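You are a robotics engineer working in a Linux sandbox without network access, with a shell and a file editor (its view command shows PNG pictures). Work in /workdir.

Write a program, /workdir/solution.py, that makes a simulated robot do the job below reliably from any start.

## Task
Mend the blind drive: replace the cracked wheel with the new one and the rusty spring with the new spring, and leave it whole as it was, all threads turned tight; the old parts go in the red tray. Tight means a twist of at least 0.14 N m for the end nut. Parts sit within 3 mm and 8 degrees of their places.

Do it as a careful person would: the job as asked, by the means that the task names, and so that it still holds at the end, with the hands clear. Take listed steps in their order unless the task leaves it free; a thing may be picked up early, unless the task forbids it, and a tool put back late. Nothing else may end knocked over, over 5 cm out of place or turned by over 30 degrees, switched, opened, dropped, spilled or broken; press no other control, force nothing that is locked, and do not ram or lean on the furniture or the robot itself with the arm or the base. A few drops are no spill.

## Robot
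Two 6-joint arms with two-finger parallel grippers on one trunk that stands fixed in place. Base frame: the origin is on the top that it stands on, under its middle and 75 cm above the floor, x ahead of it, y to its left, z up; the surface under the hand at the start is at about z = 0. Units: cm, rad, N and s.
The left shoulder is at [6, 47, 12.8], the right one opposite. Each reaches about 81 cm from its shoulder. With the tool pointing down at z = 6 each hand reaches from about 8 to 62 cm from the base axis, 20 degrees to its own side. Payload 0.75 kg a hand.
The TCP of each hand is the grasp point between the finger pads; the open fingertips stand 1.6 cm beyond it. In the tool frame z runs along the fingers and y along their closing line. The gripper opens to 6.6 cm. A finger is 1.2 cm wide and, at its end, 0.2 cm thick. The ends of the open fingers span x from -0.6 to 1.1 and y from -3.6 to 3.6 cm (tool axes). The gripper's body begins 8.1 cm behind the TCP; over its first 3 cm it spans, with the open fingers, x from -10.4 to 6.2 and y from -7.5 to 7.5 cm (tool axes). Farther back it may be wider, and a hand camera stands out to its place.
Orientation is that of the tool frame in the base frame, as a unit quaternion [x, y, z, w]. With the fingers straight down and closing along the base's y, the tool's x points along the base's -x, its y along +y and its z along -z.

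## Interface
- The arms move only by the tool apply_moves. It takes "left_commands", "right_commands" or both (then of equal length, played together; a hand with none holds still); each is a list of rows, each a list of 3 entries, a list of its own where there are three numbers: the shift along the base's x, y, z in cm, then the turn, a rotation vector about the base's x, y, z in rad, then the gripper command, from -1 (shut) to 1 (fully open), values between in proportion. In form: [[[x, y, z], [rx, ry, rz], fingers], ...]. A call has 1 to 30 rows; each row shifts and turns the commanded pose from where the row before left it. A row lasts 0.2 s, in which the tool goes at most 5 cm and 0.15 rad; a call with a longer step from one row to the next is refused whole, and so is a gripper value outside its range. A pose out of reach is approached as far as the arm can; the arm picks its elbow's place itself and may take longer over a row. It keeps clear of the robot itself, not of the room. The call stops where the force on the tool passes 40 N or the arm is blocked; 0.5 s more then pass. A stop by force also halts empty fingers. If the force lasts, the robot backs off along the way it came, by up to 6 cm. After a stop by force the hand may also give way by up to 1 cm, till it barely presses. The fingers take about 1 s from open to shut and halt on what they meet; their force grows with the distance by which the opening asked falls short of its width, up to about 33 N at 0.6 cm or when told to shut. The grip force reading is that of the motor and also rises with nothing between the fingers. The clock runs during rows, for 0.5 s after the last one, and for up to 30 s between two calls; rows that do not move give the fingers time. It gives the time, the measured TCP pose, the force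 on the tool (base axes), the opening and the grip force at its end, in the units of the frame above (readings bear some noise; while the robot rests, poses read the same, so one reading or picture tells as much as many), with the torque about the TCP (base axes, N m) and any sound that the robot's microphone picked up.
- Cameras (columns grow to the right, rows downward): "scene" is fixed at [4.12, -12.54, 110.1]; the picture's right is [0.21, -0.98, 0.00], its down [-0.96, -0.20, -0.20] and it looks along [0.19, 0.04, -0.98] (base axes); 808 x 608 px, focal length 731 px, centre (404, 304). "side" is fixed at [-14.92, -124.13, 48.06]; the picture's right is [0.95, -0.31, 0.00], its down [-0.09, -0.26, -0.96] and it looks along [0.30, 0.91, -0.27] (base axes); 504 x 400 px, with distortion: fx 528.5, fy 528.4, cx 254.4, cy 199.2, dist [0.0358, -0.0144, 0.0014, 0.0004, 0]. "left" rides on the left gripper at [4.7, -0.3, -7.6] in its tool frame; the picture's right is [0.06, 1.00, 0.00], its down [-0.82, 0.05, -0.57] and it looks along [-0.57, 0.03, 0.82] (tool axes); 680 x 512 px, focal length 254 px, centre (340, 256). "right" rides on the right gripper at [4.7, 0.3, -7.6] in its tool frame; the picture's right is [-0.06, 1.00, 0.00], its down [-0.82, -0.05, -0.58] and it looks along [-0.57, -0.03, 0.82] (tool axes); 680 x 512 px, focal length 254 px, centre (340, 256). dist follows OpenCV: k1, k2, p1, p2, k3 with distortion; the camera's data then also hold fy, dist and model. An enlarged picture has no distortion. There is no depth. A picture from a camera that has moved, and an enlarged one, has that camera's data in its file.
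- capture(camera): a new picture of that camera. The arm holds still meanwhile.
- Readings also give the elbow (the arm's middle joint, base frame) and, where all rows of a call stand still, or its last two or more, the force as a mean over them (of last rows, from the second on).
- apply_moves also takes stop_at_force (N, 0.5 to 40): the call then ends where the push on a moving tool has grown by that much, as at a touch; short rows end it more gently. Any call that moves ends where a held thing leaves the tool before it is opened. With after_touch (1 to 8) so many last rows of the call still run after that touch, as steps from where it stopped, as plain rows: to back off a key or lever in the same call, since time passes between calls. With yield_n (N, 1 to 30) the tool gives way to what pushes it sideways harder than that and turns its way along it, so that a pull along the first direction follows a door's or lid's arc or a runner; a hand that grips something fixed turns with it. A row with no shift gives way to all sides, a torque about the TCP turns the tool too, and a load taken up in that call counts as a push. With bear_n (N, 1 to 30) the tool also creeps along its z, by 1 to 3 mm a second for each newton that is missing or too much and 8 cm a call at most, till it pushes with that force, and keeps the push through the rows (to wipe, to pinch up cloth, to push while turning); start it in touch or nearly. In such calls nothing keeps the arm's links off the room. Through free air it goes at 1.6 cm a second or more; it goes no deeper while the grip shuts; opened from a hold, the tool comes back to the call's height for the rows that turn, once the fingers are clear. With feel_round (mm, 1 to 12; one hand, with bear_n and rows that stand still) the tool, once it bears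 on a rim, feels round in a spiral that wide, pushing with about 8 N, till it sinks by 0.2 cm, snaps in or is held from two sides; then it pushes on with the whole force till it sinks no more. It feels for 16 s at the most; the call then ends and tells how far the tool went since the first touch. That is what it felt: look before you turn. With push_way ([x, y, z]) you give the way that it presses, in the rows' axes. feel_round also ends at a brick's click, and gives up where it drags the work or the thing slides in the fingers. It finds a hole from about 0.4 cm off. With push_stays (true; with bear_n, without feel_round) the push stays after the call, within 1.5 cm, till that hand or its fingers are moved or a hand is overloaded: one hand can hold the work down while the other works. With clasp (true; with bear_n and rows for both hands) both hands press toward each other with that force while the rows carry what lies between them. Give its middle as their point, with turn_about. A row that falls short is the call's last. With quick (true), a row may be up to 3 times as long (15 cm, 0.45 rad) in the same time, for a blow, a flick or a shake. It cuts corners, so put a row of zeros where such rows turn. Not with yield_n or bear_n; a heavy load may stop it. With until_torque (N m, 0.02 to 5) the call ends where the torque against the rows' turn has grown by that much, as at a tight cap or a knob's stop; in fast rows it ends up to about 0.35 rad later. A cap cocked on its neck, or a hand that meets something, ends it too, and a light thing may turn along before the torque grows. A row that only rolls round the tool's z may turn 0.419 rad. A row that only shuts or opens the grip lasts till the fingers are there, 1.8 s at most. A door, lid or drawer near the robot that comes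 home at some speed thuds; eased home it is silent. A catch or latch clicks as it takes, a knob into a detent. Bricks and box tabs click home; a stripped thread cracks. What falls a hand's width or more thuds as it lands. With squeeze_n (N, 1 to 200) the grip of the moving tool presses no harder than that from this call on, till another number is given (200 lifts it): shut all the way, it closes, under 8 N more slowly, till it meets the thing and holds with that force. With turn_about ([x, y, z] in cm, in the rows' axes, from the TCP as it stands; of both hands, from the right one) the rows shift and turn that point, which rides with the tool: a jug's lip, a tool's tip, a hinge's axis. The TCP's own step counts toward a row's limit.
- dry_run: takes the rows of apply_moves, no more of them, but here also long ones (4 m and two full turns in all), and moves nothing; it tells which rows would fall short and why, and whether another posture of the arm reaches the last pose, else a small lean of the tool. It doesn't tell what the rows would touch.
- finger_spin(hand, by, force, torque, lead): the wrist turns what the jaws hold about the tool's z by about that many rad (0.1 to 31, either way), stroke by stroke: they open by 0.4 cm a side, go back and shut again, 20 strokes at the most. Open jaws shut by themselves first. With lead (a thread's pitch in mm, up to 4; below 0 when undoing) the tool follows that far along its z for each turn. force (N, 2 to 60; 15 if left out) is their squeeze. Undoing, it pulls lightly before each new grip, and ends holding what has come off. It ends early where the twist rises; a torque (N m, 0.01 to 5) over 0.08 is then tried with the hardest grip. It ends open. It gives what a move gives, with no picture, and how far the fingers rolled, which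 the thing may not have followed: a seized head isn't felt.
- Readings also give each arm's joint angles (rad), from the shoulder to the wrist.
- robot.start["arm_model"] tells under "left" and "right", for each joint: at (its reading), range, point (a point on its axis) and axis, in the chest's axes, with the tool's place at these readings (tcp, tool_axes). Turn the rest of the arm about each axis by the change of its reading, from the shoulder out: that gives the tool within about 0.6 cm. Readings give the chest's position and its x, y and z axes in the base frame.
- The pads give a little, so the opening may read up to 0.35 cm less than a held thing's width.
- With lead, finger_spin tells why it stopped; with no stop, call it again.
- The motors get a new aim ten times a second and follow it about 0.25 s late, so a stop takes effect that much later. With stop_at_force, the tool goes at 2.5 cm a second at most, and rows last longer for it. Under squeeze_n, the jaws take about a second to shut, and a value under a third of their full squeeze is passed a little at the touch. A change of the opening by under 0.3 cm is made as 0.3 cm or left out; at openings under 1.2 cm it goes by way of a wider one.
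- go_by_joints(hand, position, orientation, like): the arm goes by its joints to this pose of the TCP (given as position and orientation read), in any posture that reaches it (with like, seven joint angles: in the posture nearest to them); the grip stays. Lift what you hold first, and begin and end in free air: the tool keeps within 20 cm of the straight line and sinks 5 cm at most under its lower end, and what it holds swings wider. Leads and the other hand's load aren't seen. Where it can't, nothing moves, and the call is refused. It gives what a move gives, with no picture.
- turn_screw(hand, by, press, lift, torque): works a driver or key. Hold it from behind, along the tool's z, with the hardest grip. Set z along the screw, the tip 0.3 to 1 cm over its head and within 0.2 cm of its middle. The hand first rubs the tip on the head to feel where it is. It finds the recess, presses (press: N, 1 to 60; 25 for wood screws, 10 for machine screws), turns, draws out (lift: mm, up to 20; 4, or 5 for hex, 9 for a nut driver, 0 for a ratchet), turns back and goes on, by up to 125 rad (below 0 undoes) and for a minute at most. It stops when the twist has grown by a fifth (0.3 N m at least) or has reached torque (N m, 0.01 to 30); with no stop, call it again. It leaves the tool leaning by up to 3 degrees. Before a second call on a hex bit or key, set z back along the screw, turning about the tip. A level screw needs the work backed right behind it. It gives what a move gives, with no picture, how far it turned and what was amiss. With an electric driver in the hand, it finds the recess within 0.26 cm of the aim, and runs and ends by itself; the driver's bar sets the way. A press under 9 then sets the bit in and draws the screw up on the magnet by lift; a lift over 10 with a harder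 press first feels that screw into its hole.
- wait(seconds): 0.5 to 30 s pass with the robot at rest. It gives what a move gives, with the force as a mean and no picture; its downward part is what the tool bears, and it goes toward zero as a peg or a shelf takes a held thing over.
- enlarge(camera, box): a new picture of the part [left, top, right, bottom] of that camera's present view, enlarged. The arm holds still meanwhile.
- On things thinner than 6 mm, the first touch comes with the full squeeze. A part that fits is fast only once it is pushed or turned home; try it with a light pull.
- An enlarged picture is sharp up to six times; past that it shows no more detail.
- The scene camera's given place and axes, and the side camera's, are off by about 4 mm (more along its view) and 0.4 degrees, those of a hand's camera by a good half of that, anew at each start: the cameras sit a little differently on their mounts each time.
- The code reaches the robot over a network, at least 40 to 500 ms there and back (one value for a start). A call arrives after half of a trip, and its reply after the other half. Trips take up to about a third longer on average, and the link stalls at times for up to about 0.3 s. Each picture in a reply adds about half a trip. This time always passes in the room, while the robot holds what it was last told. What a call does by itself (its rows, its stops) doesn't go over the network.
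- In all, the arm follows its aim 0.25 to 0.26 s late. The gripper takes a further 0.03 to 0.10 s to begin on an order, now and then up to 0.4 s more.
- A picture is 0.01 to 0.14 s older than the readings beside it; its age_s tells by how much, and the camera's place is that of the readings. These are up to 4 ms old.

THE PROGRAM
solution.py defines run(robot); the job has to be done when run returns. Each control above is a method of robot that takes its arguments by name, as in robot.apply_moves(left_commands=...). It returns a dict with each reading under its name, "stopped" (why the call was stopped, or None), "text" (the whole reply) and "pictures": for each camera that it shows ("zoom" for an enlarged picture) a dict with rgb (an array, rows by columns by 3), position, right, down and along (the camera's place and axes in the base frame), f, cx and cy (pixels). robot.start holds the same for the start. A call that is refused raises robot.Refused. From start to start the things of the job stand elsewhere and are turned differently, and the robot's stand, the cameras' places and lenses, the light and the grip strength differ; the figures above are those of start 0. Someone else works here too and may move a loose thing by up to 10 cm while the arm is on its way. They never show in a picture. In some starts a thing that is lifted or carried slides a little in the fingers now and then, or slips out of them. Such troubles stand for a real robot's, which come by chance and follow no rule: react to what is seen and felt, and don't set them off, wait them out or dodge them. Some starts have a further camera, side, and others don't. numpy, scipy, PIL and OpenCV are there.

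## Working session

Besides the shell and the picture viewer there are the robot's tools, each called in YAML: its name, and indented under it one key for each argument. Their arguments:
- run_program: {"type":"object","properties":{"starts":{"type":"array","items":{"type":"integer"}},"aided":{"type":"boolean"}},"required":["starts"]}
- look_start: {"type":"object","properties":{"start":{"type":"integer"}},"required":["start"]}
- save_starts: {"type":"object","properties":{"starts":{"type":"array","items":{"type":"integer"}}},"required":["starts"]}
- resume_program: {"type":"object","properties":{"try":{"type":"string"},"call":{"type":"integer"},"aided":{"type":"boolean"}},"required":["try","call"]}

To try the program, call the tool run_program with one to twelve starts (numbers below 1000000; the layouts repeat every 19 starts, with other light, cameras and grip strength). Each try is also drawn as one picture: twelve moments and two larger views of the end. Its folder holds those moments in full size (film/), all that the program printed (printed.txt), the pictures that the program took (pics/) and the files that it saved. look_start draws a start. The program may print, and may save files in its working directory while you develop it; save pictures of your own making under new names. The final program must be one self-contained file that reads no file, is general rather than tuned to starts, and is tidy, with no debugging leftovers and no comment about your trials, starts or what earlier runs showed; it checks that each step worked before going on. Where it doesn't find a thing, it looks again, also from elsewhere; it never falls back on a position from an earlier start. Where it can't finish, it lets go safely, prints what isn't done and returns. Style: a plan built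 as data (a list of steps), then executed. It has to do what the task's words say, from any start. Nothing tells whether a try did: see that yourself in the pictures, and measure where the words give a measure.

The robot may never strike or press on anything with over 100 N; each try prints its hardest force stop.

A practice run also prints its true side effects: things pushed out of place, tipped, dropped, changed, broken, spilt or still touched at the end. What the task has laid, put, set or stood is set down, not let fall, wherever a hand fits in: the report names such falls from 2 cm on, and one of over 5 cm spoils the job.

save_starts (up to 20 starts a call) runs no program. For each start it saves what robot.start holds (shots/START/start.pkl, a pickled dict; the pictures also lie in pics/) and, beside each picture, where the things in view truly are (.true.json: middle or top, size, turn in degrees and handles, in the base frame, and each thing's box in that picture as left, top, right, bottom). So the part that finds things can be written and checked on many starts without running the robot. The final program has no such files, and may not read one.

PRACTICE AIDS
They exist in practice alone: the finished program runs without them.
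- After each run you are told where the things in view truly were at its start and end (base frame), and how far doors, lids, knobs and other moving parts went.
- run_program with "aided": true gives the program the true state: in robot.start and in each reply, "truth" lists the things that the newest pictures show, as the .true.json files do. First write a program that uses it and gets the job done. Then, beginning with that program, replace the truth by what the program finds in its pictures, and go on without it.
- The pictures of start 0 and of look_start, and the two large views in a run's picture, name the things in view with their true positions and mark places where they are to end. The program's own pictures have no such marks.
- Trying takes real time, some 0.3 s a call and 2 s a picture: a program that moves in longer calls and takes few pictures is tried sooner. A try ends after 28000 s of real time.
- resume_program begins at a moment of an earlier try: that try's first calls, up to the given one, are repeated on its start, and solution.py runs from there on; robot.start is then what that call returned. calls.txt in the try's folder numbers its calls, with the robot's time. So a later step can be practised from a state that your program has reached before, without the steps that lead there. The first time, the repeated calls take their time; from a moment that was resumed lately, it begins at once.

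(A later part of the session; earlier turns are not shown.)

View /workdir/runs/021_start5004/film.png

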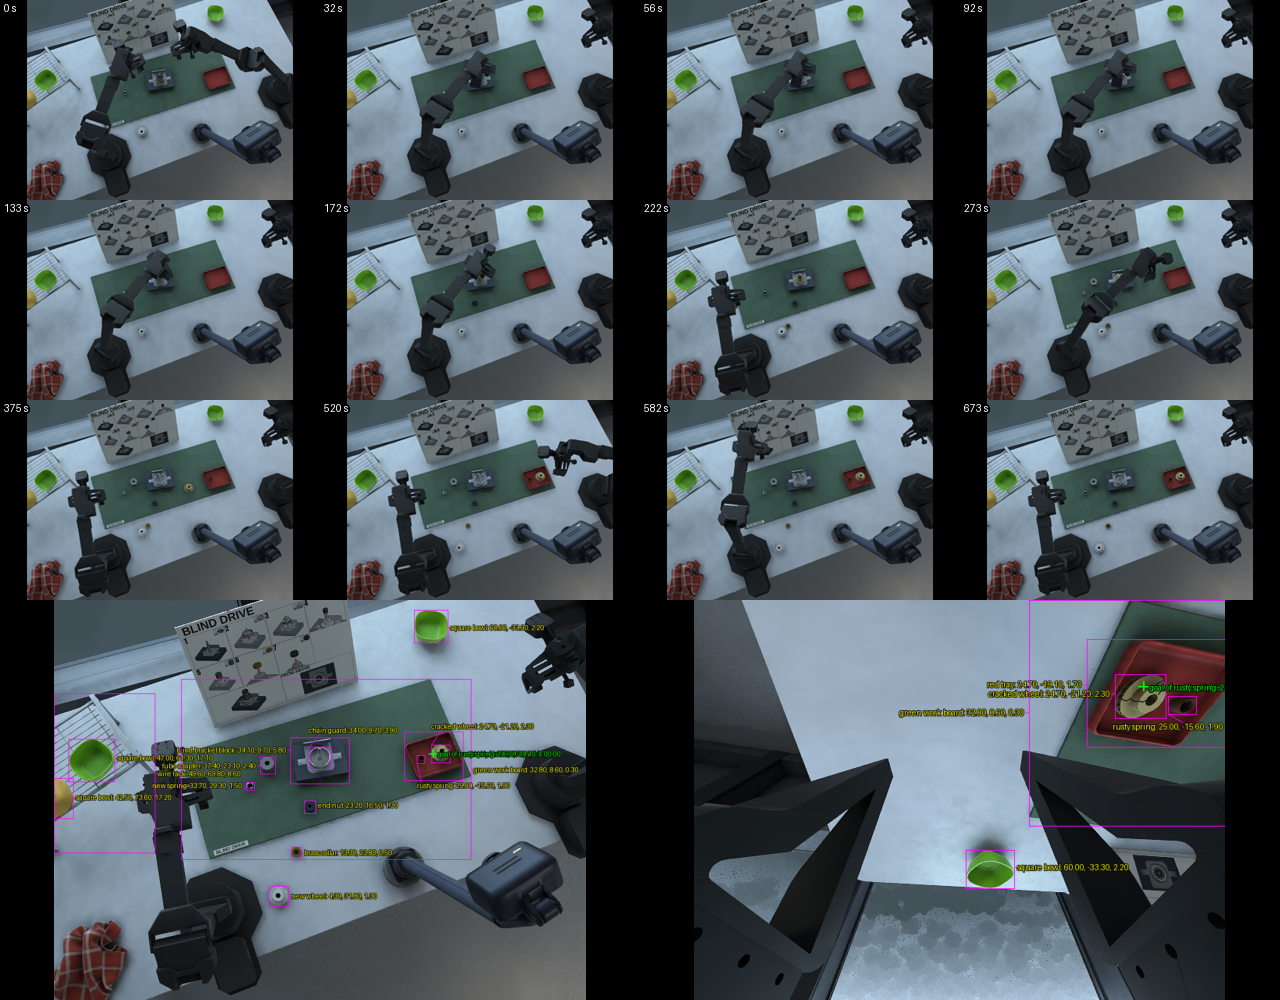

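```bash
cd /workdir && wc -l src/*.py && cat src/a_geo.py src/b_vis.py
```

```text
  139 src/a_geo.py
  215 src/b_vis.py
   84 src/c_block.py
   82 src/d_parts.py
  277 src/e_arm.py
  314 src/f_bench.py
  292 src/g_work.py
   31 src/h_plan.py
 1434 total
"""Mend the blind drive: strip the pin, bin the old wheel and spring, rebuild it with the new ones.

Lengths are in cm and angles in rad. Poses are 4 x 4 matrices. The origin of a part is the
middle of its underside; that of the block is where the pin's axis meets the mat.
"""
from dataclasses import dataclass
from itertools import product

import cv2
import numpy as np
from numpy.linalg import inv, norm
from scipy.spatial import cKDTree
from scipy.spatial.transform import Rotation


# ---------------------------------------------------------------- geometry

def rot(vector):
    return Rotation.from_rotvec(vector).as_matrix()


def rotvec(matrix):
    return Rotation.from_matrix(matrix).as_rotvec()


def pose(turn=np.eye(3), place=(0, 0, 0)):
    result = np.eye(4)
    result[:3, :3], result[:3, 3] = turn, place
    return result


def shift(x=0.0, y=0.0, z=0.0):
    return pose(place=(x, y, z))


def spin(angle):
    return pose(rot([0, 0, angle]))


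def apply(frame, points):
    return np.asarray(points, float) @ frame[:3, :3].T + frame[:3, 3]


def unit(vectors):
    return vectors / (norm(vectors, axis=-1, keepdims=True) + 1e-12)


def gap(to, start):
    """Shift and turn, in the common axes, that lead from one pose to another."""
    return np.r_[to[:3, 3] - start[:3, 3], rotvec(to[:3, :3] @ start[:3, :3].T)]


def nudged(frame, step):
    """The frame after a shift and turn in its own axes."""
    return frame @ pose(rot(step[3:]), step[:3])


def step_between(start, to):
    change = inv(start) @ to
    return np.r_[change[:3, 3], rotvec(change[:3, :3])]


def between(start, to, share):
    step = gap(to, start) * share
    return pose(rot(step[3:]) @ start[:3, :3], start[:3, 3] + step[:3])


def pointing_down(place, yaw):
    """Tool pose with the fingers down; at yaw 0 the hand camera is on the robot's side."""
    return pose(rot([0, 0, yaw]) @ rot([0, np.pi, 0]), place)


def tilt_of(frame):
    return np.arccos(np.clip(frame[2, 2], -1, 1))


def lean_of(hand):
    return np.pi - tilt_of(hand)


def upright(frame):
    """The frame stood straight, with its place and its turn about the vertical kept."""
    return shift(*frame[:3, 3]) @ spin(np.arctan2(frame[1, 0] - frame[0, 1], frame[0, 0] + frame[1, 1]))


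def corners(low, high):
    return np.array(list(product(*zip(low, high))), float)


def grid(xs, ys):
    return np.stack(np.meshgrid(xs, ys, [0.0], indexing='ij'), -1)[:, :, 0]


def kalman(state, cover, slope, surprise, noise):
    gain = cover @ slope.T @ inv(slope @ cover @ slope.T + noise)
    cover = cover - gain @ slope @ cover
    return state + gain @ surprise, (cover + cover.T) / 2


class Chain:
    """Kinematics of one arm. On either side, a growing last angle turns a lowered hand anticlockwise."""
    JOINTS = [0, 1, 3, 4, 5, 6]

    def __init__(self, start, side):
        model = start['arm_model'][side]
        chest = pose(np.array(start['chest axes']).T, start['chest position'])
        tool_axes = Rotation.from_matrix(np.array(model['tool_axes']).T).as_matrix()
        self.tool = chest @ pose(tool_axes, model['tcp'])
        self.points = apply(chest, model['point'])[self.JOINTS]
        axes = unit(np.array(model['axis'])[self.JOINTS] @ chest[:3, :3].T)
        self.signs = np.r_[np.ones(5), -np.sign(axes[5] @ self.tool[:3, 2])]
        self.axes, self.rest = axes * self.signs[:, None], self.joints_of(model['at'])

    def joints_of(self, readings):
        return np.array(readings)[self.JOINTS] * self.signs

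    def forward(self, joints):
        """The tool's pose and its Jacobian."""
        frame, axes, points = np.eye(4), [], []
        turns = rot(self.axes * (joints - self.rest)[:, None])
        for axis, point, turn in zip(self.axes, self.points, turns):
            axes.append(frame[:3, :3] @ axis)
            points.append(apply(frame, point))
            frame = frame @ pose(turn, point - turn @ point)
        frame = frame @ self.tool
        return frame, np.hstack([np.cross(axes, frame[:3, 3] - np.array(points)), axes]).T

    def place(self, joints):
        return self.forward(joints)[0]

    def solve(self, goal, joints):
        for _ in range(40):
            frame, jacobian = self.forward(joints)
            miss = gap(goal, frame)
            if abs(miss).max() < 1e-5:
                break
            step = np.linalg.lstsq(jacobian, miss, rcond=None)[0]
            joints = joints + step * min(1, 0.3 / abs(step).max())
        return joints
# ---------------------------------------------------------------- fitting outlines to pictures
# An outline is a function of the eye's place that gives the visible edge points of a thing,
# one a row: the point and the edge's direction, in the thing's own frame.

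FEWEST_POINTS = 25


def line(start, end, step=0.25, trim=0.15):
    start, end = np.array(start, float), np.array(end, float)
    length = norm(end - start)
    shares = np.linspace(trim / length, 1 - trim / length, max(int(length / step), 2))[:, None]
    return np.hstack([start + shares * (end - start), 0 * shares + (end - start) / length])


def arc(radius, z, middle=(0, 0), start=0.0, sweep=2 * np.pi, count=48):
    angle = start + (np.arange(count) + 0.5) / count * sweep
    cos, sin = np.cos(angle), np.sin(angle)
    return np.stack([middle[0] + radius * cos, middle[1] + radius * sin, z + 0 * cos, -sin, cos, 0 * cos], 1)


def lobes(radius, z, depth, count=10):
    angle = (np.arange(120) + 0.5) / 120 * 2 * np.pi
    out = np.stack([np.cos(angle), np.sin(angle), 0 * angle], 1)
    reach, slope = radius + depth * np.cos(count * angle), -count * depth * np.sin(count * angle)
    along = slope[:, None] * out + reach[:, None] * np.cross([0, 0, 1], out)
    return np.hstack([reach[:, None] * out + [0, 0, z], unit(along)])


def flanks(eye, radius, low, high):
    """The two lines along which a cylinder stands out against the ground."""
    away = np.hypot(*eye[:2])
    if away < 1.15 * radius:
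        return np.zeros((0, 6))
    angles = np.arctan2(eye[1], eye[0]) + np.arccos(radius / away) * np.array([-1, 1])
    feet = radius * np.stack([np.cos(angles), np.sin(angles)], 1)
    return np.vstack([line((*foot, low), (*foot, high), 0.15, 0.1) for foot in feet])


def behind_box(eye, points, low, high):
    ray = points - eye + 1e-9
    a, b = (np.array(low) - eye) / ray, (np.array(high) - eye) / ray
    return np.maximum(np.minimum(a, b).max(1), 0) < np.minimum(np.maximum(a, b).min(1), 1)


def behind_tube(eye, points, radius, low, high, bore=0.0):
    ray = points - eye + 1e-9
    square, along = (ray[:, :2] ** 2).sum(1), ray[:, :2] @ eye[:2]

    def crossings(r):
        half = np.sqrt(np.maximum(along ** 2 - square * (eye[:2] @ eye[:2] - r * r), 0))
        return (-along - half) / square, (-along + half) / square

    a, b = (low + 0.02 - eye[2]) / ray[:, 2], (high - 0.02 - eye[2]) / ray[:, 2]
    enter, leave = crossings(radius - 0.02)
    enter = np.maximum(np.maximum(enter, np.minimum(a, b)), 0)
    leave = np.minimum(np.minimum(leave, np.maximum(a, b)), 1)
    hidden = enter < leave
    if bore:
        bore_enter, bore_leave = crossings(bore + 0.02)
        hidden &= (bore_enter > enter) | (bore_leave < leave)
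    return hidden


def colour_dot(a, b):
    """Product of two colour gradients that counts a change of hue more than one of brightness."""
    return (a * b).mean(-1) + 3 * ((a * b).mean(-1) - a.mean(-1) * b.mean(-1))


@dataclass
class Fit:
    pose: np.ndarray
    support: float = 0.0            # share of the outline that lies on edges
    count: int = 0                  # its points that do
    weight: np.ndarray = None       # information on the pose, in the thing's axes


class Picture:
    """An image with its camera's pose and a mask of the pixels that are open to view."""

    def __init__(self, rgb, focal, centre, camera, mask=None):
        self.rgb, self.focal, self.centre, self.camera = rgb, focal, np.array(centre, float), camera
        self.size = np.array(rgb.shape[1::-1])
        self.tone = cv2.GaussianBlur(np.sqrt(rgb.astype(np.float32) + 4) * 16, (0, 0), 0.7)
        self.open = np.ones(rgb.shape[:2], np.uint8) if mask is None else mask

    @classmethod
    def of(cls, shot):
        axes = Rotation.from_matrix(np.array([shot['right'], shot['down'], shot['along']]).T).as_matrix()
        return cls(shot['rgb'], float(shot['f']), (shot['cx'] - 0.5, shot['cy'] - 0.5), pose(axes, shot['position']))

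    def without(self, *bodies):
        """The picture less what these bodies, given by their corners, cover."""
        mask = self.open.copy()
        for body in bodies:
            cv2.fillConvexPoly(mask, cv2.convexHull(self.project(body).astype(np.int32)), 0)
        return Picture(self.rgb, self.focal, self.centre, self.camera, mask)

    def coarser(self, detail, place):
        """The picture shrunk to about so many pixels a cm at a place."""
        factor = self.focal / norm(place - self.camera[:3, 3]) / detail
        if factor < 1.2:
            return self
        rgb, mask = (cv2.resize(image, None, fx=1 / factor, fy=1 / factor, interpolation=cv2.INTER_AREA)
                     for image in (self.rgb, self.open))
        return Picture(rgb, self.focal / factor, (self.centre + 0.5) / factor - 0.5, self.camera, mask)

    def project(self, points):
        seen = (points - self.camera[:3, 3]) @ self.camera[:3, :3]
        return self.centre + self.focal * seen[..., :2] / np.maximum(seen[..., 2:], 0.1)

    def sample(self, image, pixels):
        grid = pixels.astype(np.float32).reshape(len(pixels), -1, 2)
        values = cv2.remap(image, grid[..., 0], grid[..., 1], cv2.INTER_LINEAR, borderMode=cv2.BORDER_REPLICATE)
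        return values.reshape(pixels.shape[:-1] + image.shape[2:])

    def shows(self, pixels):
        inside = ((pixels > 3) & (pixels < self.size - 4)).all(-1)
        return inside & (self.sample(self.open, pixels) > 0)

    def colours(self, points):
        """The colours at points, and which of these are in view."""
        pixels = self.project(points)
        return self.sample(self.rgb, pixels).astype(np.float32), self.shows(pixels)

    def eye(self, frame):
        return apply(inv(frame), self.camera[:3, 3])

    def trace(self, outline, frame):
        """Points of an outline that are in view, with their pixels and the edge normals there."""
        edges = outline(self.eye(frame))
        points = apply(frame, edges[:, :3])
        pixels = self.project(points)
        along = unit(self.project(points + 1e-3 * edges[:, 3:] @ frame[:3, :3].T) - pixels)
        seen = self.shows(pixels) if len(edges) else np.zeros(0, bool)
        return edges[seen, :3], pixels[seen], along[seen, ::-1] * [-1, 1]

    def edges_across(self, pixels, normals, reach):
        """Offsets and strengths of the edges met along each normal."""
        steps, sideways = np.arange(-reach - 2, reach + 3.0), np.arange(-2, 3.0)
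        grid = (pixels[:, None, None] + steps[:, None, None] * normals[:, None, None]
                + sideways[:, None] * (normals[:, ::-1] * [1, -1])[:, None, None])
        profile = self.sample(self.tone, grid).mean(2)
        slope = (profile[:, 2:] - profile[:, :-2]) / 2
        strength = np.sqrt(np.maximum(colour_dot(slope, slope), 0))
        before, here, after = strength[:, :-2], strength[:, 1:-1], strength[:, 2:]
        peak = (here > before) & (here >= after) & (here > 1.2)
        offset = steps[2:-2] + 0.5 * (before - after) / np.minimum(before - 2 * here + after, -1e-6)
        return offset * peak, here * peak

    def fit(self, outline, guess, reaches, spread):
        """Pull an outline onto the edges, searching less far (in pixels) in each round."""
        frame, prior = guess, np.diag(1 / np.array(spread, float) ** 2)
        for reach in reaches:
            points, pixels, normals = self.trace(outline, frame)
            if len(points) < FEWEST_POINTS:
                return Fit(frame)
            offsets, strengths = self.edges_across(pixels, normals, reach + 1)
            view = inv(self.camera) @ frame
            seen = apply(view, points)
            pull = np.c_[normals, -(normals * seen[:, :2]).sum(1) / seen[:, 2]] * self.focal / seen[:, 2:]
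            pull = pull @ view[:3, :3]
            slope = np.hstack([pull, np.cross(points, pull)])
            rows, step = np.arange(len(points)), np.zeros(6)
            for sigma in np.maximum(reach * np.array([0.7, 0.6, 0.5, 0.4, 0.35, 0.3]), 0.8):
                near = np.exp(-0.5 * ((offsets - (slope @ step)[:, None]) / sigma) ** 2)
                best = (np.sqrt(np.minimum(strengths, 25)) * near).argmax(1)
                offset, strength = offsets[rows, best], strengths[rows, best]
                miss = offset - slope @ step
                trust = strength / (strength + 3) / (1 + (miss / (0.6 * sigma)) ** 2) / max(sigma, 1) ** 2 / 2
                weight = slope.T @ (slope * trust[:, None]) + prior
                step = np.linalg.solve(weight, slope.T @ (trust * offset) + prior @ step_between(frame, guess))
            frame = nudged(frame, step)
        good = (strength > 1.5) & (abs(offset - slope @ step) < 1.0)
        return Fit(frame, good.mean(), good.sum(), weight)

    def edge_field(self):
        """Edge direction at each pixel as a doubled-angle vector, so that the contrast's sign drops out."""
        gx, gy = (cv2.Sobel(self.tone, cv2.CV_32F, *order) / 8 for order in ((1, 0), (0, 1)))
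        xx, yy, xy = colour_dot(gx, gx), colour_dot(gy, gy), colour_dot(gx, gy)
        return cv2.GaussianBlur(np.dstack([xx - yy, 2 * xy]) * (self.open / (xx + yy + 9))[..., None], (0, 0), 1.2)

    def slide(self, outline, guesses, reach):
        """Slide each guess in its own plane, by about reach cm at most; the best matches come first."""
        field, matches = self.edge_field(), []
        for frame in guesses:
            points, pixels, normals = self.trace(outline, frame)
            if len(points) < FEWEST_POINTS:
                continue
            view = inv(self.camera) @ frame
            middle = apply(view, points.mean(0))
            span = int(reach * self.focal / max(middle[2], 5)) + 1
            corner = np.floor(pixels.min(0)).astype(int)
            cells = np.round(pixels - corner).astype(int)
            stencil = np.zeros((*(cells.max(0)[::-1] + 1), 2), np.float32)
            doubled = np.c_[normals[:, 0] ** 2 - normals[:, 1] ** 2, 2 * normals.prod(1)]
            np.add.at(stencil, (cells[:, 1], cells[:, 0]), doubled)
            window = cv2.warpAffine(field, np.float32([[1, 0, span - corner[0]], [0, 1, span - corner[1]]]),
                                    (stencil.shape[1] + 2 * span, stencil.shape[0] + 2 * span))
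            scores = cv2.matchTemplate(window, stencil, cv2.TM_CCORR)
            row, column = np.unravel_index(scores.argmax(), scores.shape)
            ray = middle + np.array([column - span, row - span, 0]) * middle[2] / self.focal
            moved = ray * (view[:3, 2] @ middle) / (view[:3, 2] @ ray) - middle
            matches.append((scores.max(), self.camera @ shift(*moved) @ view))
        return [frame for _, frame in sorted(matches, key=lambda match: -match[0])]

    def search(self, outline, guesses, reach, spread, count):
        """The best fits of an outline within reach of the guesses, the best first."""
        starts = self.slide(outline, guesses, reach)[:count]
        return sorted((self.fit(outline, start, (6, 4, 3, 2), spread) for start in starts), key=lambda fit: -fit.count)

    def lock(self, outline, guesses, reach, spread, details):
        """The best fit, found at the first of two details (pixels a cm) and refined at the second."""
        coarse, fine = (self.coarser(detail, guesses[0][:3, 3]) for detail in details)
        fits = coarse.search(outline, guesses, reach, spread, 5)
        return fine.fit(outline, fits[0].pose, (5, 4, 3, 2), spread) if fits else Fit(guesses[0])
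```

```bash
cd /workdir && cat src/c_block.py src/d_parts.py
```

```text
# ---------------------------------------------------------------- shapes

MAT = 0.6                           # thickness of the mat
PIN_TOP, PIN_STEP = 10.28, 8.4      # the pin is threaded and thinner between these heights
FINGER_END = 1.63                   # how far the fingertips stand beyond the TCP
FULL_OPENING = 6.6


def guard_outline(_eye):
    return np.vstack([arc(2.844, 3.914, count=120), arc(2.5, 3.914, count=120)])


def plate_edges():
    """Edges of the steel bracket on the block and of the chain guard."""
    edges = [line((-2.2, -3.594, 2.46), (2.2, -3.594, 2.46), 0.2), guard_outline(None)[::3]]
    edges += [line((-3.6, y, 4.458), (3.6, y, 4.458)) for y in (4.125, 4.389)]
    for side in (-1, 1):
        x = 3.587 * side
        edges += [line((x, -2.2, 2.46), (x, -0.9, 2.46), 0.15), line((x, 0.9, 2.46), (x, 4.1, 2.46), 0.2),
                  line((x, 4.125, 2.6), (x, 4.125, 4.5), 0.2),
                  arc(1.444, 2.46, (2.143 * side, -2.15), (side - 3) * np.pi / 4, np.pi / 2, 10),
                  line((5.776 * side, -0.8, 2.428), (5.776 * side, 0.8, 2.428), 0.12)]
        edges += [line((3.7 * side, y, 2.428), (5.72 * side, y, 2.428), 0.15) for y in (-0.795, 0.795)]
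    return np.vstack(edges + [arc(0.304, PIN_TOP, count=20)])


def block_outline(tubes):
    """Outline of the block, less what the tubes (radius, low, high) on its pin hide."""
    fixed, half, height, rounding = plate_edges(), (7.0, 5.0), 2.19, 0.254

    def outline(eye):
        edges = [fixed]
        for axis in (0, 1):
            for side in (-1, 1):
                outside = side * eye[axis] > half[axis]
                middle = np.array([half[axis] - rounding, rounding if outside else height - rounding])
                out, z = middle + rounding * unit(np.array([side * eye[axis], eye[2]]) - middle)[::-1] * [1, -1]
                ends = [(side * out, end, z) if axis == 0 else (end, side * out, z)
                        for end in (0.4 - half[1 - axis], half[1 - axis] - 0.4)]
                edges.append(line(*ends, 0.4))
        edges = np.vstack(edges)
        points = edges[:, :3]
        hidden = behind_box(eye, points, (-3.57, 4.2, 2.2), (3.57, 4.35, 4.37))
        for tube in [(2.75, 2.5, 3.9, 2.65), (0.55, 2.5, 8.7), *tubes]:
            hidden |= behind_tube(eye, points, *tube)
        return edges[~hidden]

    return outline


BLOCK_BODIES = [corners((-7, -5, 0), (7, 5, 2.5)), corners((-3.6, -3, 2), (3.6, 4.4, 4.5)),
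                corners((-1.8, -1.8, 4), (1.8, 1.8, PIN_TOP))]
BLOCK_POINTS = np.vstack([grid(np.linspace(-7, 7, 11), np.linspace(-5, 5, 8)).reshape(-1, 3) + [0, 0, 2.4],
                          line((-3.6, 4.3, 4.5), (3.6, 4.3, 4.5), 1)[:, :3], arc(2.85, 4, count=12)[:, :3],
                          *[arc(1.5, z, count=8)[:, :3] for z in (6, 8, PIN_TOP)]])
TRAY_HALF, TRAY_FLOOR, TRAY_RIM = np.array([6.5, 5.0]), 0.4, 2.2
TRAY_POINTS = np.array([point for point in grid(*np.linspace(0.3 - TRAY_HALF, TRAY_HALF - 0.3, 11).T).reshape(-1, 3)
                        if (abs(point[:2]) > TRAY_HALF - 0.4).any()]) + [0, 0, TRAY_RIM]
TRUNK_POINTS = np.vstack([arc(5.5 if z < 12 else 2.5, z, count=16)[:, :3] for z in range(2, 40, 2)])

# Sharp edges of the open finger on the tool's +y side, and the corners of its whole body.
FINGER_EDGES = [((0.83, 3.3, 1.628), (-0.116, 3.3, 1.632), 0.08), ((-0.116, 3.3, 1.632), (-1.204, 3.295, -4.8), 0.25),
                ((0.458, 3.308, -0.521), (-0.557, 3.312, -5.76), 0.25),
                ((0.458, 3.308, -0.521), (1.599, 3.298, -4.69), 0.25),
                ((0.934, 3.598, 1.3), (2.356, 4.793, -4.2), 0.25)]
FINGER_BODY = np.array([(0.95, 3.25, 1.72), (-0.2, 3.25, 1.72), (0.95, 3.65, 1.72), (-1.3, 3.25, -4.8),
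                        (2.5, 3.25, -4.2), (2.5, 5.0, -4.2), (-1.3, 7.0, -4.8), (2.5, 7.0, -4.8)])


def finger_outline(_eye):
    return np.vstack([line(np.multiply(start, mirror), np.multiply(end, mirror), step)
                      for mirror in ((1, 1, 1), (1, -1, 1)) for start, end, step in FINGER_EDGES])


def finger_bodies(opening):
    body = FINGER_BODY - [0, (FULL_OPENING - opening) / 2, 0]
    return [body, body * [1, -1, 1]]


def gripper_boxes(opening):
    """Boxes, by their opposite corners in the tool's frame, that hold the fingers and the gripper's body."""
    slices = [(-0.7, 1.3, 1.0, 0.3, FINGER_END), (-0.9, 1.8, 2.0, -1.5, 0.3), (-1.3, 2.5, 4.0, -8.1, -1.5)]
    return [((back, -opening / 2 - side, root), (front, opening / 2 + side, end))
            for back, front, side, root, end in slices] + [((-10.4, -7.5, -20), (6.2, 7.5, -8.1))]
@dataclass(frozen=True)
class Shape:
    """A round part. All heights but the seat's are above its underside."""
    rings: tuple                    # sharp edges: radius, height and, if lobed, the lobes' depth
    tubes: tuple                    # solids: radius, low, high, bore
    width: float                    # between the fingers
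    tip: float                      # height of the fingertips when it is held
    seat: float                     # height of its underside on the pin
    slack: float = 0.4              # if the pin seems to stop it within this much of its seat, it is there
    smooth: bool = True             # its walls have straight flanks
    coiled: bool = False            # its many like edges hide its tilt, and its place in the fingers
    run: float = 0.0                # how far it rises from its seat till it is off its thread

    @property
    def radius(self):
        return max(ring[0] for ring in self.rings)

    @property
    def height(self):
        return max(tube[2] for tube in self.tubes)

    @property
    def lobed(self):
        return any(len(ring) > 2 for ring in self.rings)

    @property
    def hold(self):
        """Height of the TCP when it is held."""
        return self.tip + FINGER_END

    @property
    def landing(self):
        """Height at which it comes to rest when it is slid down the pin."""
        return self.seat + self.run

    def grasp(self, lean):
        """The hand's pose on it, leaning about the fingers' closing line."""
        pivot = shift(z=self.tip + 0.3 + 0.6 * abs(lean))
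        return pivot @ pose(rot([0, lean, 0])) @ pointing_down((0, 0, FINGER_END - 0.3), 0)

    def rims(self, margin=0.0):
        return np.vstack([arc(self.radius + margin, z, count=12)[:, :3] for z in (-margin, self.height + margin)])

    def tubes_at(self, z):
        return [(radius, low + z, high + z, bore) for radius, low, high, bore in self.tubes]

    def outline(self, others=()):
        """Its outline, less what it hides of itself and what other tubes on its axis hide."""
        rings = [arc(*ring, count=60) if len(ring) == 2 else lobes(*ring) for ring in self.rings]

        def outline(eye):
            sides = [flanks(eye, radius + 0.02, low, high) for radius, low, high, _ in self.tubes if self.smooth]
            edges = np.vstack(rings + sides)
            hidden = np.any([behind_tube(eye, edges[:, :3], *tube) for tube in [*self.tubes, *others]], 0)
            return edges[~hidden]

        return outline

    def skin(self, eye):
        """Points on the wall that faces the eye and on the top."""
        radius, low, high, bore = self.tubes[-1]
        facing = np.arctan2(eye[1], eye[0]) - 1
        walls = [arc(radius, z, start=facing, sweep=2, count=12) for z in np.linspace(low, high, 6)[1:-1]]
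        return np.vstack(walls + [arc((radius + bore) / 2, high, count=24)])[:, :3]


WHEEL = Shape(((1.347, 2.6), (0.633, 2.6), (2.397, 1.0), (2.396, 0.054), (1.396, 1.135)),
              ((2.38, 0, 1, 0), (1.33, 1, 2.6, 0.63)), width=2.7, tip=1.35, seat=2.8, slack=1.5)
SPRING = Shape(((0.877, 1.58), (0.677, 1.67), (0.882, 0.26)), ((0.88, 0.1, 1.6, 0.7),),
               width=1.7, tip=0.5, seat=5.35, slack=0.9, coiled=True)
ADAPTER = Shape(((1.768, 3.5), (0.647, 3.5), (1.809, -0.02)), ((1.76, 0, 3.5, 0.65),),
                width=3.5, tip=2.0, seat=4.12, slack=0.7, smooth=False)
COLLAR = Shape(((1.254, 0.9), (1.299, 0.823), (0.706, 0.89), (0.626, 0.805), (1.298, 0.03), (0.625, 0.07)),
               ((1.28, 0.06, 0.82, 0.64),), width=2.5, tip=0.2, seat=7.64)
NUT = Shape(((0.429, 1.4), (1.313, 1.415, 0.075), (1.408, 0.085, 0.08)), ((1.25, 0, 1.4, 0.43),),
            width=2.7, tip=0.15, seat=8.62, smooth=False, run=0.76)
BARE_PIN = [(0.6, 0, PIN_STEP, 0), (0.42, PIN_STEP, PIN_TOP, 0), (2.85, 2.5, 3.95, 2.5)]

# Name, shape, whether it is brown or yellow, whether it is on the pin at first; from the bottom up.
PARTS = [('cracked wheel', WHEEL, True, True), ('new wheel', WHEEL, False, False),
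         ('rusty spring', SPRING, True, True), ('new spring', SPRING, False, False),
         ('tube adapter', ADAPTER, False, True), ('brass collar', COLLAR, True, True), ('end nut', NUT, False, True)]
```

```bash
cd /workdir && cat src/e_arm.py
```

```text
# ---------------------------------------------------------------- one arm

CRUISE = 16.5                       # height of the TCP at which any held part clears the pin
ROLL_LIMIT = 2.95
WRIST = np.array([0, 0, 20.0])      # from the TCP of a lowered hand to its wrist
REACH, NEAREST = 58.8, 18.5         # of the wrist from the shoulder, and from the shoulder's axis
INWARD_LIMIT = 1.33                 # how far the shoulder turns toward the trunk
LEEWAY = 1.2                        # how far the arm can go beyond what is planned with


class Trouble(Exception):
    """A step did not work out."""


class Arm:
    """Moves a hand to true poses in spite of soft, sticking joints and offset readings.

    Each joint rests below its aim by a sag and follows it only outside a band of friction.
    Both are learnt on the way, and every aim is set ahead by them.
    """

    def __init__(self, robot, side):
        self.robot, self.side = robot, side
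        self.chain = Chain(robot.start, side)
        self.shoulder = self.chain.points[1]
        self.inward = -np.sign(self.shoulder[1])
        self.offsets = np.zeros(6)                  # true joint angles less the read ones
        self.sag = np.array([0, -17, -8, 0, -2, 0]) * 1e-3
        self.band = np.array([6, 10.5, 8, 2, 2, 5]) * 1e-3
        self.play_cover = np.diag(np.array([1, 5, 4, 2, 3, 2, 1.5, 2.5, 2, 1, 1, 2]) * 1e-3) ** 2
        self.aim = None                             # commanded joint angles, while they are known
        self.asked = FULL_OPENING                   # commanded opening
        self.load = None                            # the part in the fingers
        self.note(robot.start)
        picture = Picture.of(robot.start['pictures'][side])
        self.lens = picture.focal, picture.centre + 0.5, picture.size
        self.told_mount = inv(picture.camera) @ self.hand
        fingers = picture.lock(finger_outline, [self.hand @ shift(z=z) for z in (-0.4, 0, 0.4)], 0.8,
                               (0.5, 0.5, 0.5, 0.004, 0.004, 0.004), (30, 30))
        self.mount = inv(picture.camera) @ (fingers.pose if fingers.support > 0.6 else self.hand)

    def note(self, reply):
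        reading = {key[len(self.side) + 1:]: value for key, value in reply.items() if key.startswith(self.side + '_')}
        read = pose(Rotation.from_quat(reading['orientation']).as_matrix(), reading['position'])
        self.joints = self.chain.solve(read, self.chain.joints_of(reading['joint angles']))
        self.opening, self.elbow = reading['opening'], np.array(reading['elbow'])
        self.twist, self.upthrust = read[:3, 2] @ reading['wrist_torque'], reading['wrist_force'][2]
        return reply

    @property
    def hand(self):
        return self.chain.place(self.joints + self.offsets)

    @property
    def camera(self):
        return self.hand @ inv(self.mount)

    def bodies(self):
        """Corners of boxes round the arm's links and its gripper."""
        cube = corners((-4, -4, -4), (4, 4, 4))
        pivots = [self.shoulder, self.elbow, apply(self.hand, -WRIST)]
        links = [np.vstack([start + cube, end + cube]) for start, end in zip(pivots, pivots[1:])]
        return links + [apply(self.hand, corners(*box)) for box in gripper_boxes(self.opening)]

    def bearing(self, wrists):
        """Distance from the shoulder's axis and inward angle of wrist places, each with its limit."""
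        x, y, z = np.moveaxis(wrists - self.shoulder, -1, 0)
        radius = np.hypot(x, y)
        return (radius, np.sqrt(np.maximum(REACH ** 2 - z ** 2, 0)),
                np.arctan2(self.inward * y, x), INWARD_LIMIT + self.offsets[0] - LEEWAY / radius)

    def spare(self, wrists):
        """How far these places of the wrist lie within the arm's range."""
        radius, reach, angle, limit = self.bearing(wrists)
        return np.min([reach - radius, radius - NEAREST, (limit - angle) * radius], 0)

    def raised(self, hand, height, margin=0.0):
        """A hand pose at another height, drawn sideways into the arm's range."""
        hand = shift(z=height - hand[2, 3]) @ hand
        wrist = apply(hand, -WRIST)
        radius, reach, angle, limit = self.bearing(wrist)
        radius = np.clip(radius, NEAREST, reach - margin)
        return shift(*(self.polar(radius, min(angle, limit)) - wrist)[:2]) @ hand

    def polar(self, radius, angle, height=0.0):
        return np.r_[self.shoulder[:2] + radius * np.array([np.cos(angle), self.inward * np.sin(angle)]), height]

    def facing(self, place, roll=0.0):
        """The lowered hand at a place, with its wrist rolled this far."""
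        away = place - self.shoulder
        return pointing_down(place, np.arctan2(away[1], away[0]) + roll)

    def joints_for(self, goal, near):
        """Read joint angles that truly give the goal, the wrist's roll kept within its range."""
        change = goal[:3, :3].T @ self.chain.place(near + self.offsets)[:3, :3]
        unroll = np.arctan2(change[1, 0] - change[0, 1], change[0, 0] + change[1, 1])
        joints = self.chain.solve(goal @ spin(unroll), near + self.offsets) - self.offsets
        joints[5] = np.clip((joints[5] + unroll + np.pi) % (2 * np.pi) - np.pi, -ROLL_LIMIT, ROLL_LIMIT)
        return joints

    def take_charge(self):
        """If the arm's aim is not known, give it an absolute one from which rows can be reckoned."""
        if self.aim is None:
            goal = self.chain.place(self.joints + self.sag)
            self.note(self.robot.go_by_joints(hand=self.side, position=goal[:3, 3].tolist(),
                                              orientation=Rotation.from_matrix(goal[:3, :3]).as_quat().tolist()))
            self.aim = self.chain.solve(goal, self.joints)

    def play(self, steps, **options):
        """Play shifts and turns as rows. Gives the reason if they were stopped, and then the aim is not known."""
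        aim, self.aim = self.aim, None
        grip = min(2 * self.asked / FULL_OPENING - 1, 1)
        rows = [[step[:3], step[3:], grip] for step in np.round(steps, 6).tolist()]
        for first in range(0, len(rows), 30):
            reply = self.note(self.robot.apply_moves(**{self.side + '_commands': rows[first:first + 30]}, **options))
            if reply['stopped']:
                return reply['stopped']
        self.aim = aim

    def steps_to(self, aims, turn_a_row=0.145):
        """Shifts and turns that take the aim through sets of joint angles."""
        frames = [self.chain.place(self.aim)]
        for aim in aims:
            way = self.chain.forward(aim)[1] @ (aim - self.aim)
            count = int(max(norm(way[:3]) / 4.5, norm(way[3:]) / turn_a_row)) + 1
            frames += [self.chain.place(joints) for joints in np.linspace(self.aim, aim, count + 1)[1:]]
            self.aim = aim
        return [gap(to, start) for start, to in zip(frames, frames[1:])]

    def move(self, *goals, pace=3.0, free=True):
        """Go through the goals in straight lines, by about pace cm a row. Not free: in touch with something."""
        self.take_charge()
        start = joints = self.joints
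        push = np.clip(self.aim - joints - self.sag, -self.band, self.band)
        run, aims = np.zeros(6), []
        for goal in goals:
            if self.spare(apply(goal, -WRIST)) < -LEEWAY:
                raise Trouble(f'the {self.side} arm does not reach so far')
            first, last = joints, self.joints_for(goal, joints)
            ends = [self.chain.place(np.r_[(end + self.offsets)[:5], 0]) for end in (first, last)]
            way = gap(*ends)
            count = int(1.3 * max(norm(way[:3]) / pace, norm(way[3:]) / 0.11, abs(last - first)[5] / 0.11)) + 1
            for share in np.arange(1, count + 1) / count:
                share -= 0.05 * np.sin(2 * np.pi * share)
                ahead = self.chain.solve(between(*ends, share), np.r_[(joints + self.offsets)[:5], 0]) - self.offsets
                ahead[5] = first[5] + (last - first)[5] * share
                step, joints = ahead - joints, ahead
                run = np.where(run * step > 0, run + step, step)
                push = np.clip(push + 10 * step, -self.band, self.band)
                aims.append(joints + self.sag + push)
        stopped = self.play(self.steps_to(aims + aims[-1:]))
        if stopped or norm(self.hand[:3, 3] - goals[-1][:3, 3]) > 2:
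            self.aim = None
            raise Trouble(f"the {self.side} arm was stopped: {stopped or 'it fell short'}")
        if free:
            self.learn_play(start, push, run)

    def learn_play(self, start, push, run):
        travel = norm((self.joints - start)[1:3])
        self.play_cover += np.diag(np.r_[np.array([0, 1, 1, 0, 0.3, 0]) * 0.015 * travel + 0.0007, [0.0003] * 6]) ** 2
        way, lag = np.sign(push), self.aim - self.joints
        surprise = lag - self.sag - way * self.band
        went = (abs(run) > 0.01) | ((self.joints - start) * way > 0.0015) | (surprise * way > 0)
        slid = went & (abs(push) >= self.band)
        if slid.any():
            spread = inv(self.chain.forward(self.joints)[1]) * [0.02, 0.02, 0.02, 0.003, 0.003, 0.003]
            noise = (spread @ spread.T + 0.0007 ** 2 * np.eye(6))[slid][:, slid]
            play, self.play_cover = kalman(np.r_[self.sag, self.band], self.play_cover,
                                           np.hstack([np.eye(6), np.diag(way)])[slid], surprise[slid], noise)
            self.sag, self.band = play[:6], np.clip(play[6:], 0.0005, 0.03)
        self.sag = np.clip(self.sag, lag - self.band - 0.003, lag + self.band + 0.003)

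    def travel(self, goal):
        """Go to a pose, by way of the cruising height unless it is near."""
        way = gap(goal, self.hand)
        far = norm(way[:2]) > 2 or norm(way[3:]) > 0.6
        low_ends = [end for end in (self.hand, goal) if far and end[2, 3] < CRUISE - 0.3]
        self.move(*[self.raised(end, CRUISE) for end in low_ends], goal)

    def approach(self, goal, heights):
        """Come down on a pose in ever shorter stages, each of which corrects the last."""
        stages = [shift(z=height) @ goal for height in heights]
        for stage in stages:
            self.move(stage, pace=0.8)
        for _ in range(3):
            if norm((stages[-1] - self.hand)[:3, 3] * [1, 1, 0.6]) > 0.11:
                self.move(stages[-1])

    def touch_down(self, goal, depth):
        """Go down from a pose, by so much at most, till the hand is held up. Tells whether it was."""
        for below in np.arange(0, depth + 0.6, 0.3):
            self.move(shift(z=-below) @ goal, pace=0.5, free=False)
            if self.hand[2, 3] > goal[2, 3] - below + 0.33:
                self.ease()
                return True
        return False

    def ease(self):
        """Stop pushing: aim at where the arm is."""
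        self.take_charge()
        self.play(self.steps_to([self.joints + self.sag]))

    def roll(self, angle, rise=0.0, turn_a_row=0.4, **options):
        """Roll the wrist while rising. Tells whether that was stopped."""
        self.take_charge()
        end = self.chain.solve(shift(z=rise) @ self.chain.place(self.aim), self.aim) + [0, 0, 0, 0, 0, angle]
        return bool(self.play(self.steps_to([end, end], turn_a_row), **options))

    def set_fingers(self, opening, **options):
        """Open to so many cm; 0 shuts."""
        self.asked = opening
        self.play(np.zeros((2, 6)), **options)

    def look(self, points=None):
        """A picture from the hand's camera, enlarged to just show the points if any are given."""
        if points is None:
            picture = Picture.of(self.robot.capture(camera=self.side)['pictures'][self.side])
        else:
            box = enlarged_box(apply(inv(self.camera), points), *self.lens)
            picture = Picture.of(self.robot.enlarge(camera=self.side, box=box)['pictures']['zoom'])
        self.joints = self.chain.solve(picture.camera @ self.told_mount, self.joints)
        picture.camera = self.camera
        return picture.without(*[apply(self.hand, body) for body in finger_bodies(self.opening)])

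    def past_load(self, picture):
        """The picture less what the held part covers."""
        return picture.without(apply(self.hand @ self.load.pose, self.load.shape.rims(0.1))) if self.load else picture

    def look_past_load(self, points=None):
        return self.past_load(self.look(points))


def enlarged_box(points, focal, centre, size, margin=10):
    """The part of a camera's view that holds points given in its frame."""
    pixels = centre + focal * points[:, :2] / np.maximum(points[:, 2:], 1)
    low, high = np.clip(pixels.min(0) - margin, 0, size), np.clip(pixels.max(0) + margin, 0, size)
    half = np.maximum((high - low) / 2, size / 12)
    middle = np.clip((low + high) / 2, half, size - half)
    return [int(value) for value in np.r_[middle - half, middle + half]]


class Calibration:
    """Keeps the block's pose, the joint offsets and the camera mounts in step with all views of the block."""

    def __init__(self, arms):
        self.arms, self.block = arms, None
        offsets, mount = np.radians([1.5, 1.5, 1.5, 4, 4, 3]), [0.04, 0.04, 0.05, 0.005, 0.005, 0.005]
        self.cover = np.diag(np.r_[0, 0, 0, np.tile(np.r_[offsets, mount], len(arms))] ** 2)
        self.last_joints = {arm.side: arm.joints for arm in arms}

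    def doubt_block(self, distance, angle):
        self.cover[:3, :3] += np.diag([distance, distance, angle]) ** 2

    def update(self, arm, fit):
        first = 3 + 12 * self.arms.index(arm)
        own, seen = np.r_[0:3, first:first + 12], inv(arm.camera) @ fit.pose
        travel = norm((arm.joints - self.last_joints[arm.side])[:5])
        self.last_joints[arm.side] = arm.joints
        self.cover[own[3:9], own[3:9]] += (0.0005 + 0.008 * travel) ** 2

        def varied(change):
            block = shift(*change[:2]) @ self.block @ spin(change[2])
            return block, arm.offsets + change[3:9], nudged(arm.mount, change[9:])

        def miss(change):
            block, offsets, mount = varied(change)
            return step_between(mount @ inv(arm.chain.place(arm.joints + offsets)) @ block, seen)

        noise = 4 * inv(fit.weight) + np.diag([0.01, 0.01, 0.02, 0.001, 0.001, 0.001]) ** 2
        change = np.zeros(len(self.cover))
        for _ in range(3):
            left, slope = miss(change[own]), np.zeros((6, len(change)))
            slope[:, own] = np.array([left - miss(change[own] + 1e-4 * axis) for axis in np.eye(15)]).T / 1e-4
            change, cover = kalman(0 * change, self.cover, slope, left + slope @ change, noise)
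        self.cover, self.block = cover, varied(change[own])[0]
        for each, step in zip(self.arms, change[3:].reshape(-1, 12)):
            each.offsets, each.mount = each.offsets + step[:6], nudged(each.mount, step[6:])
```

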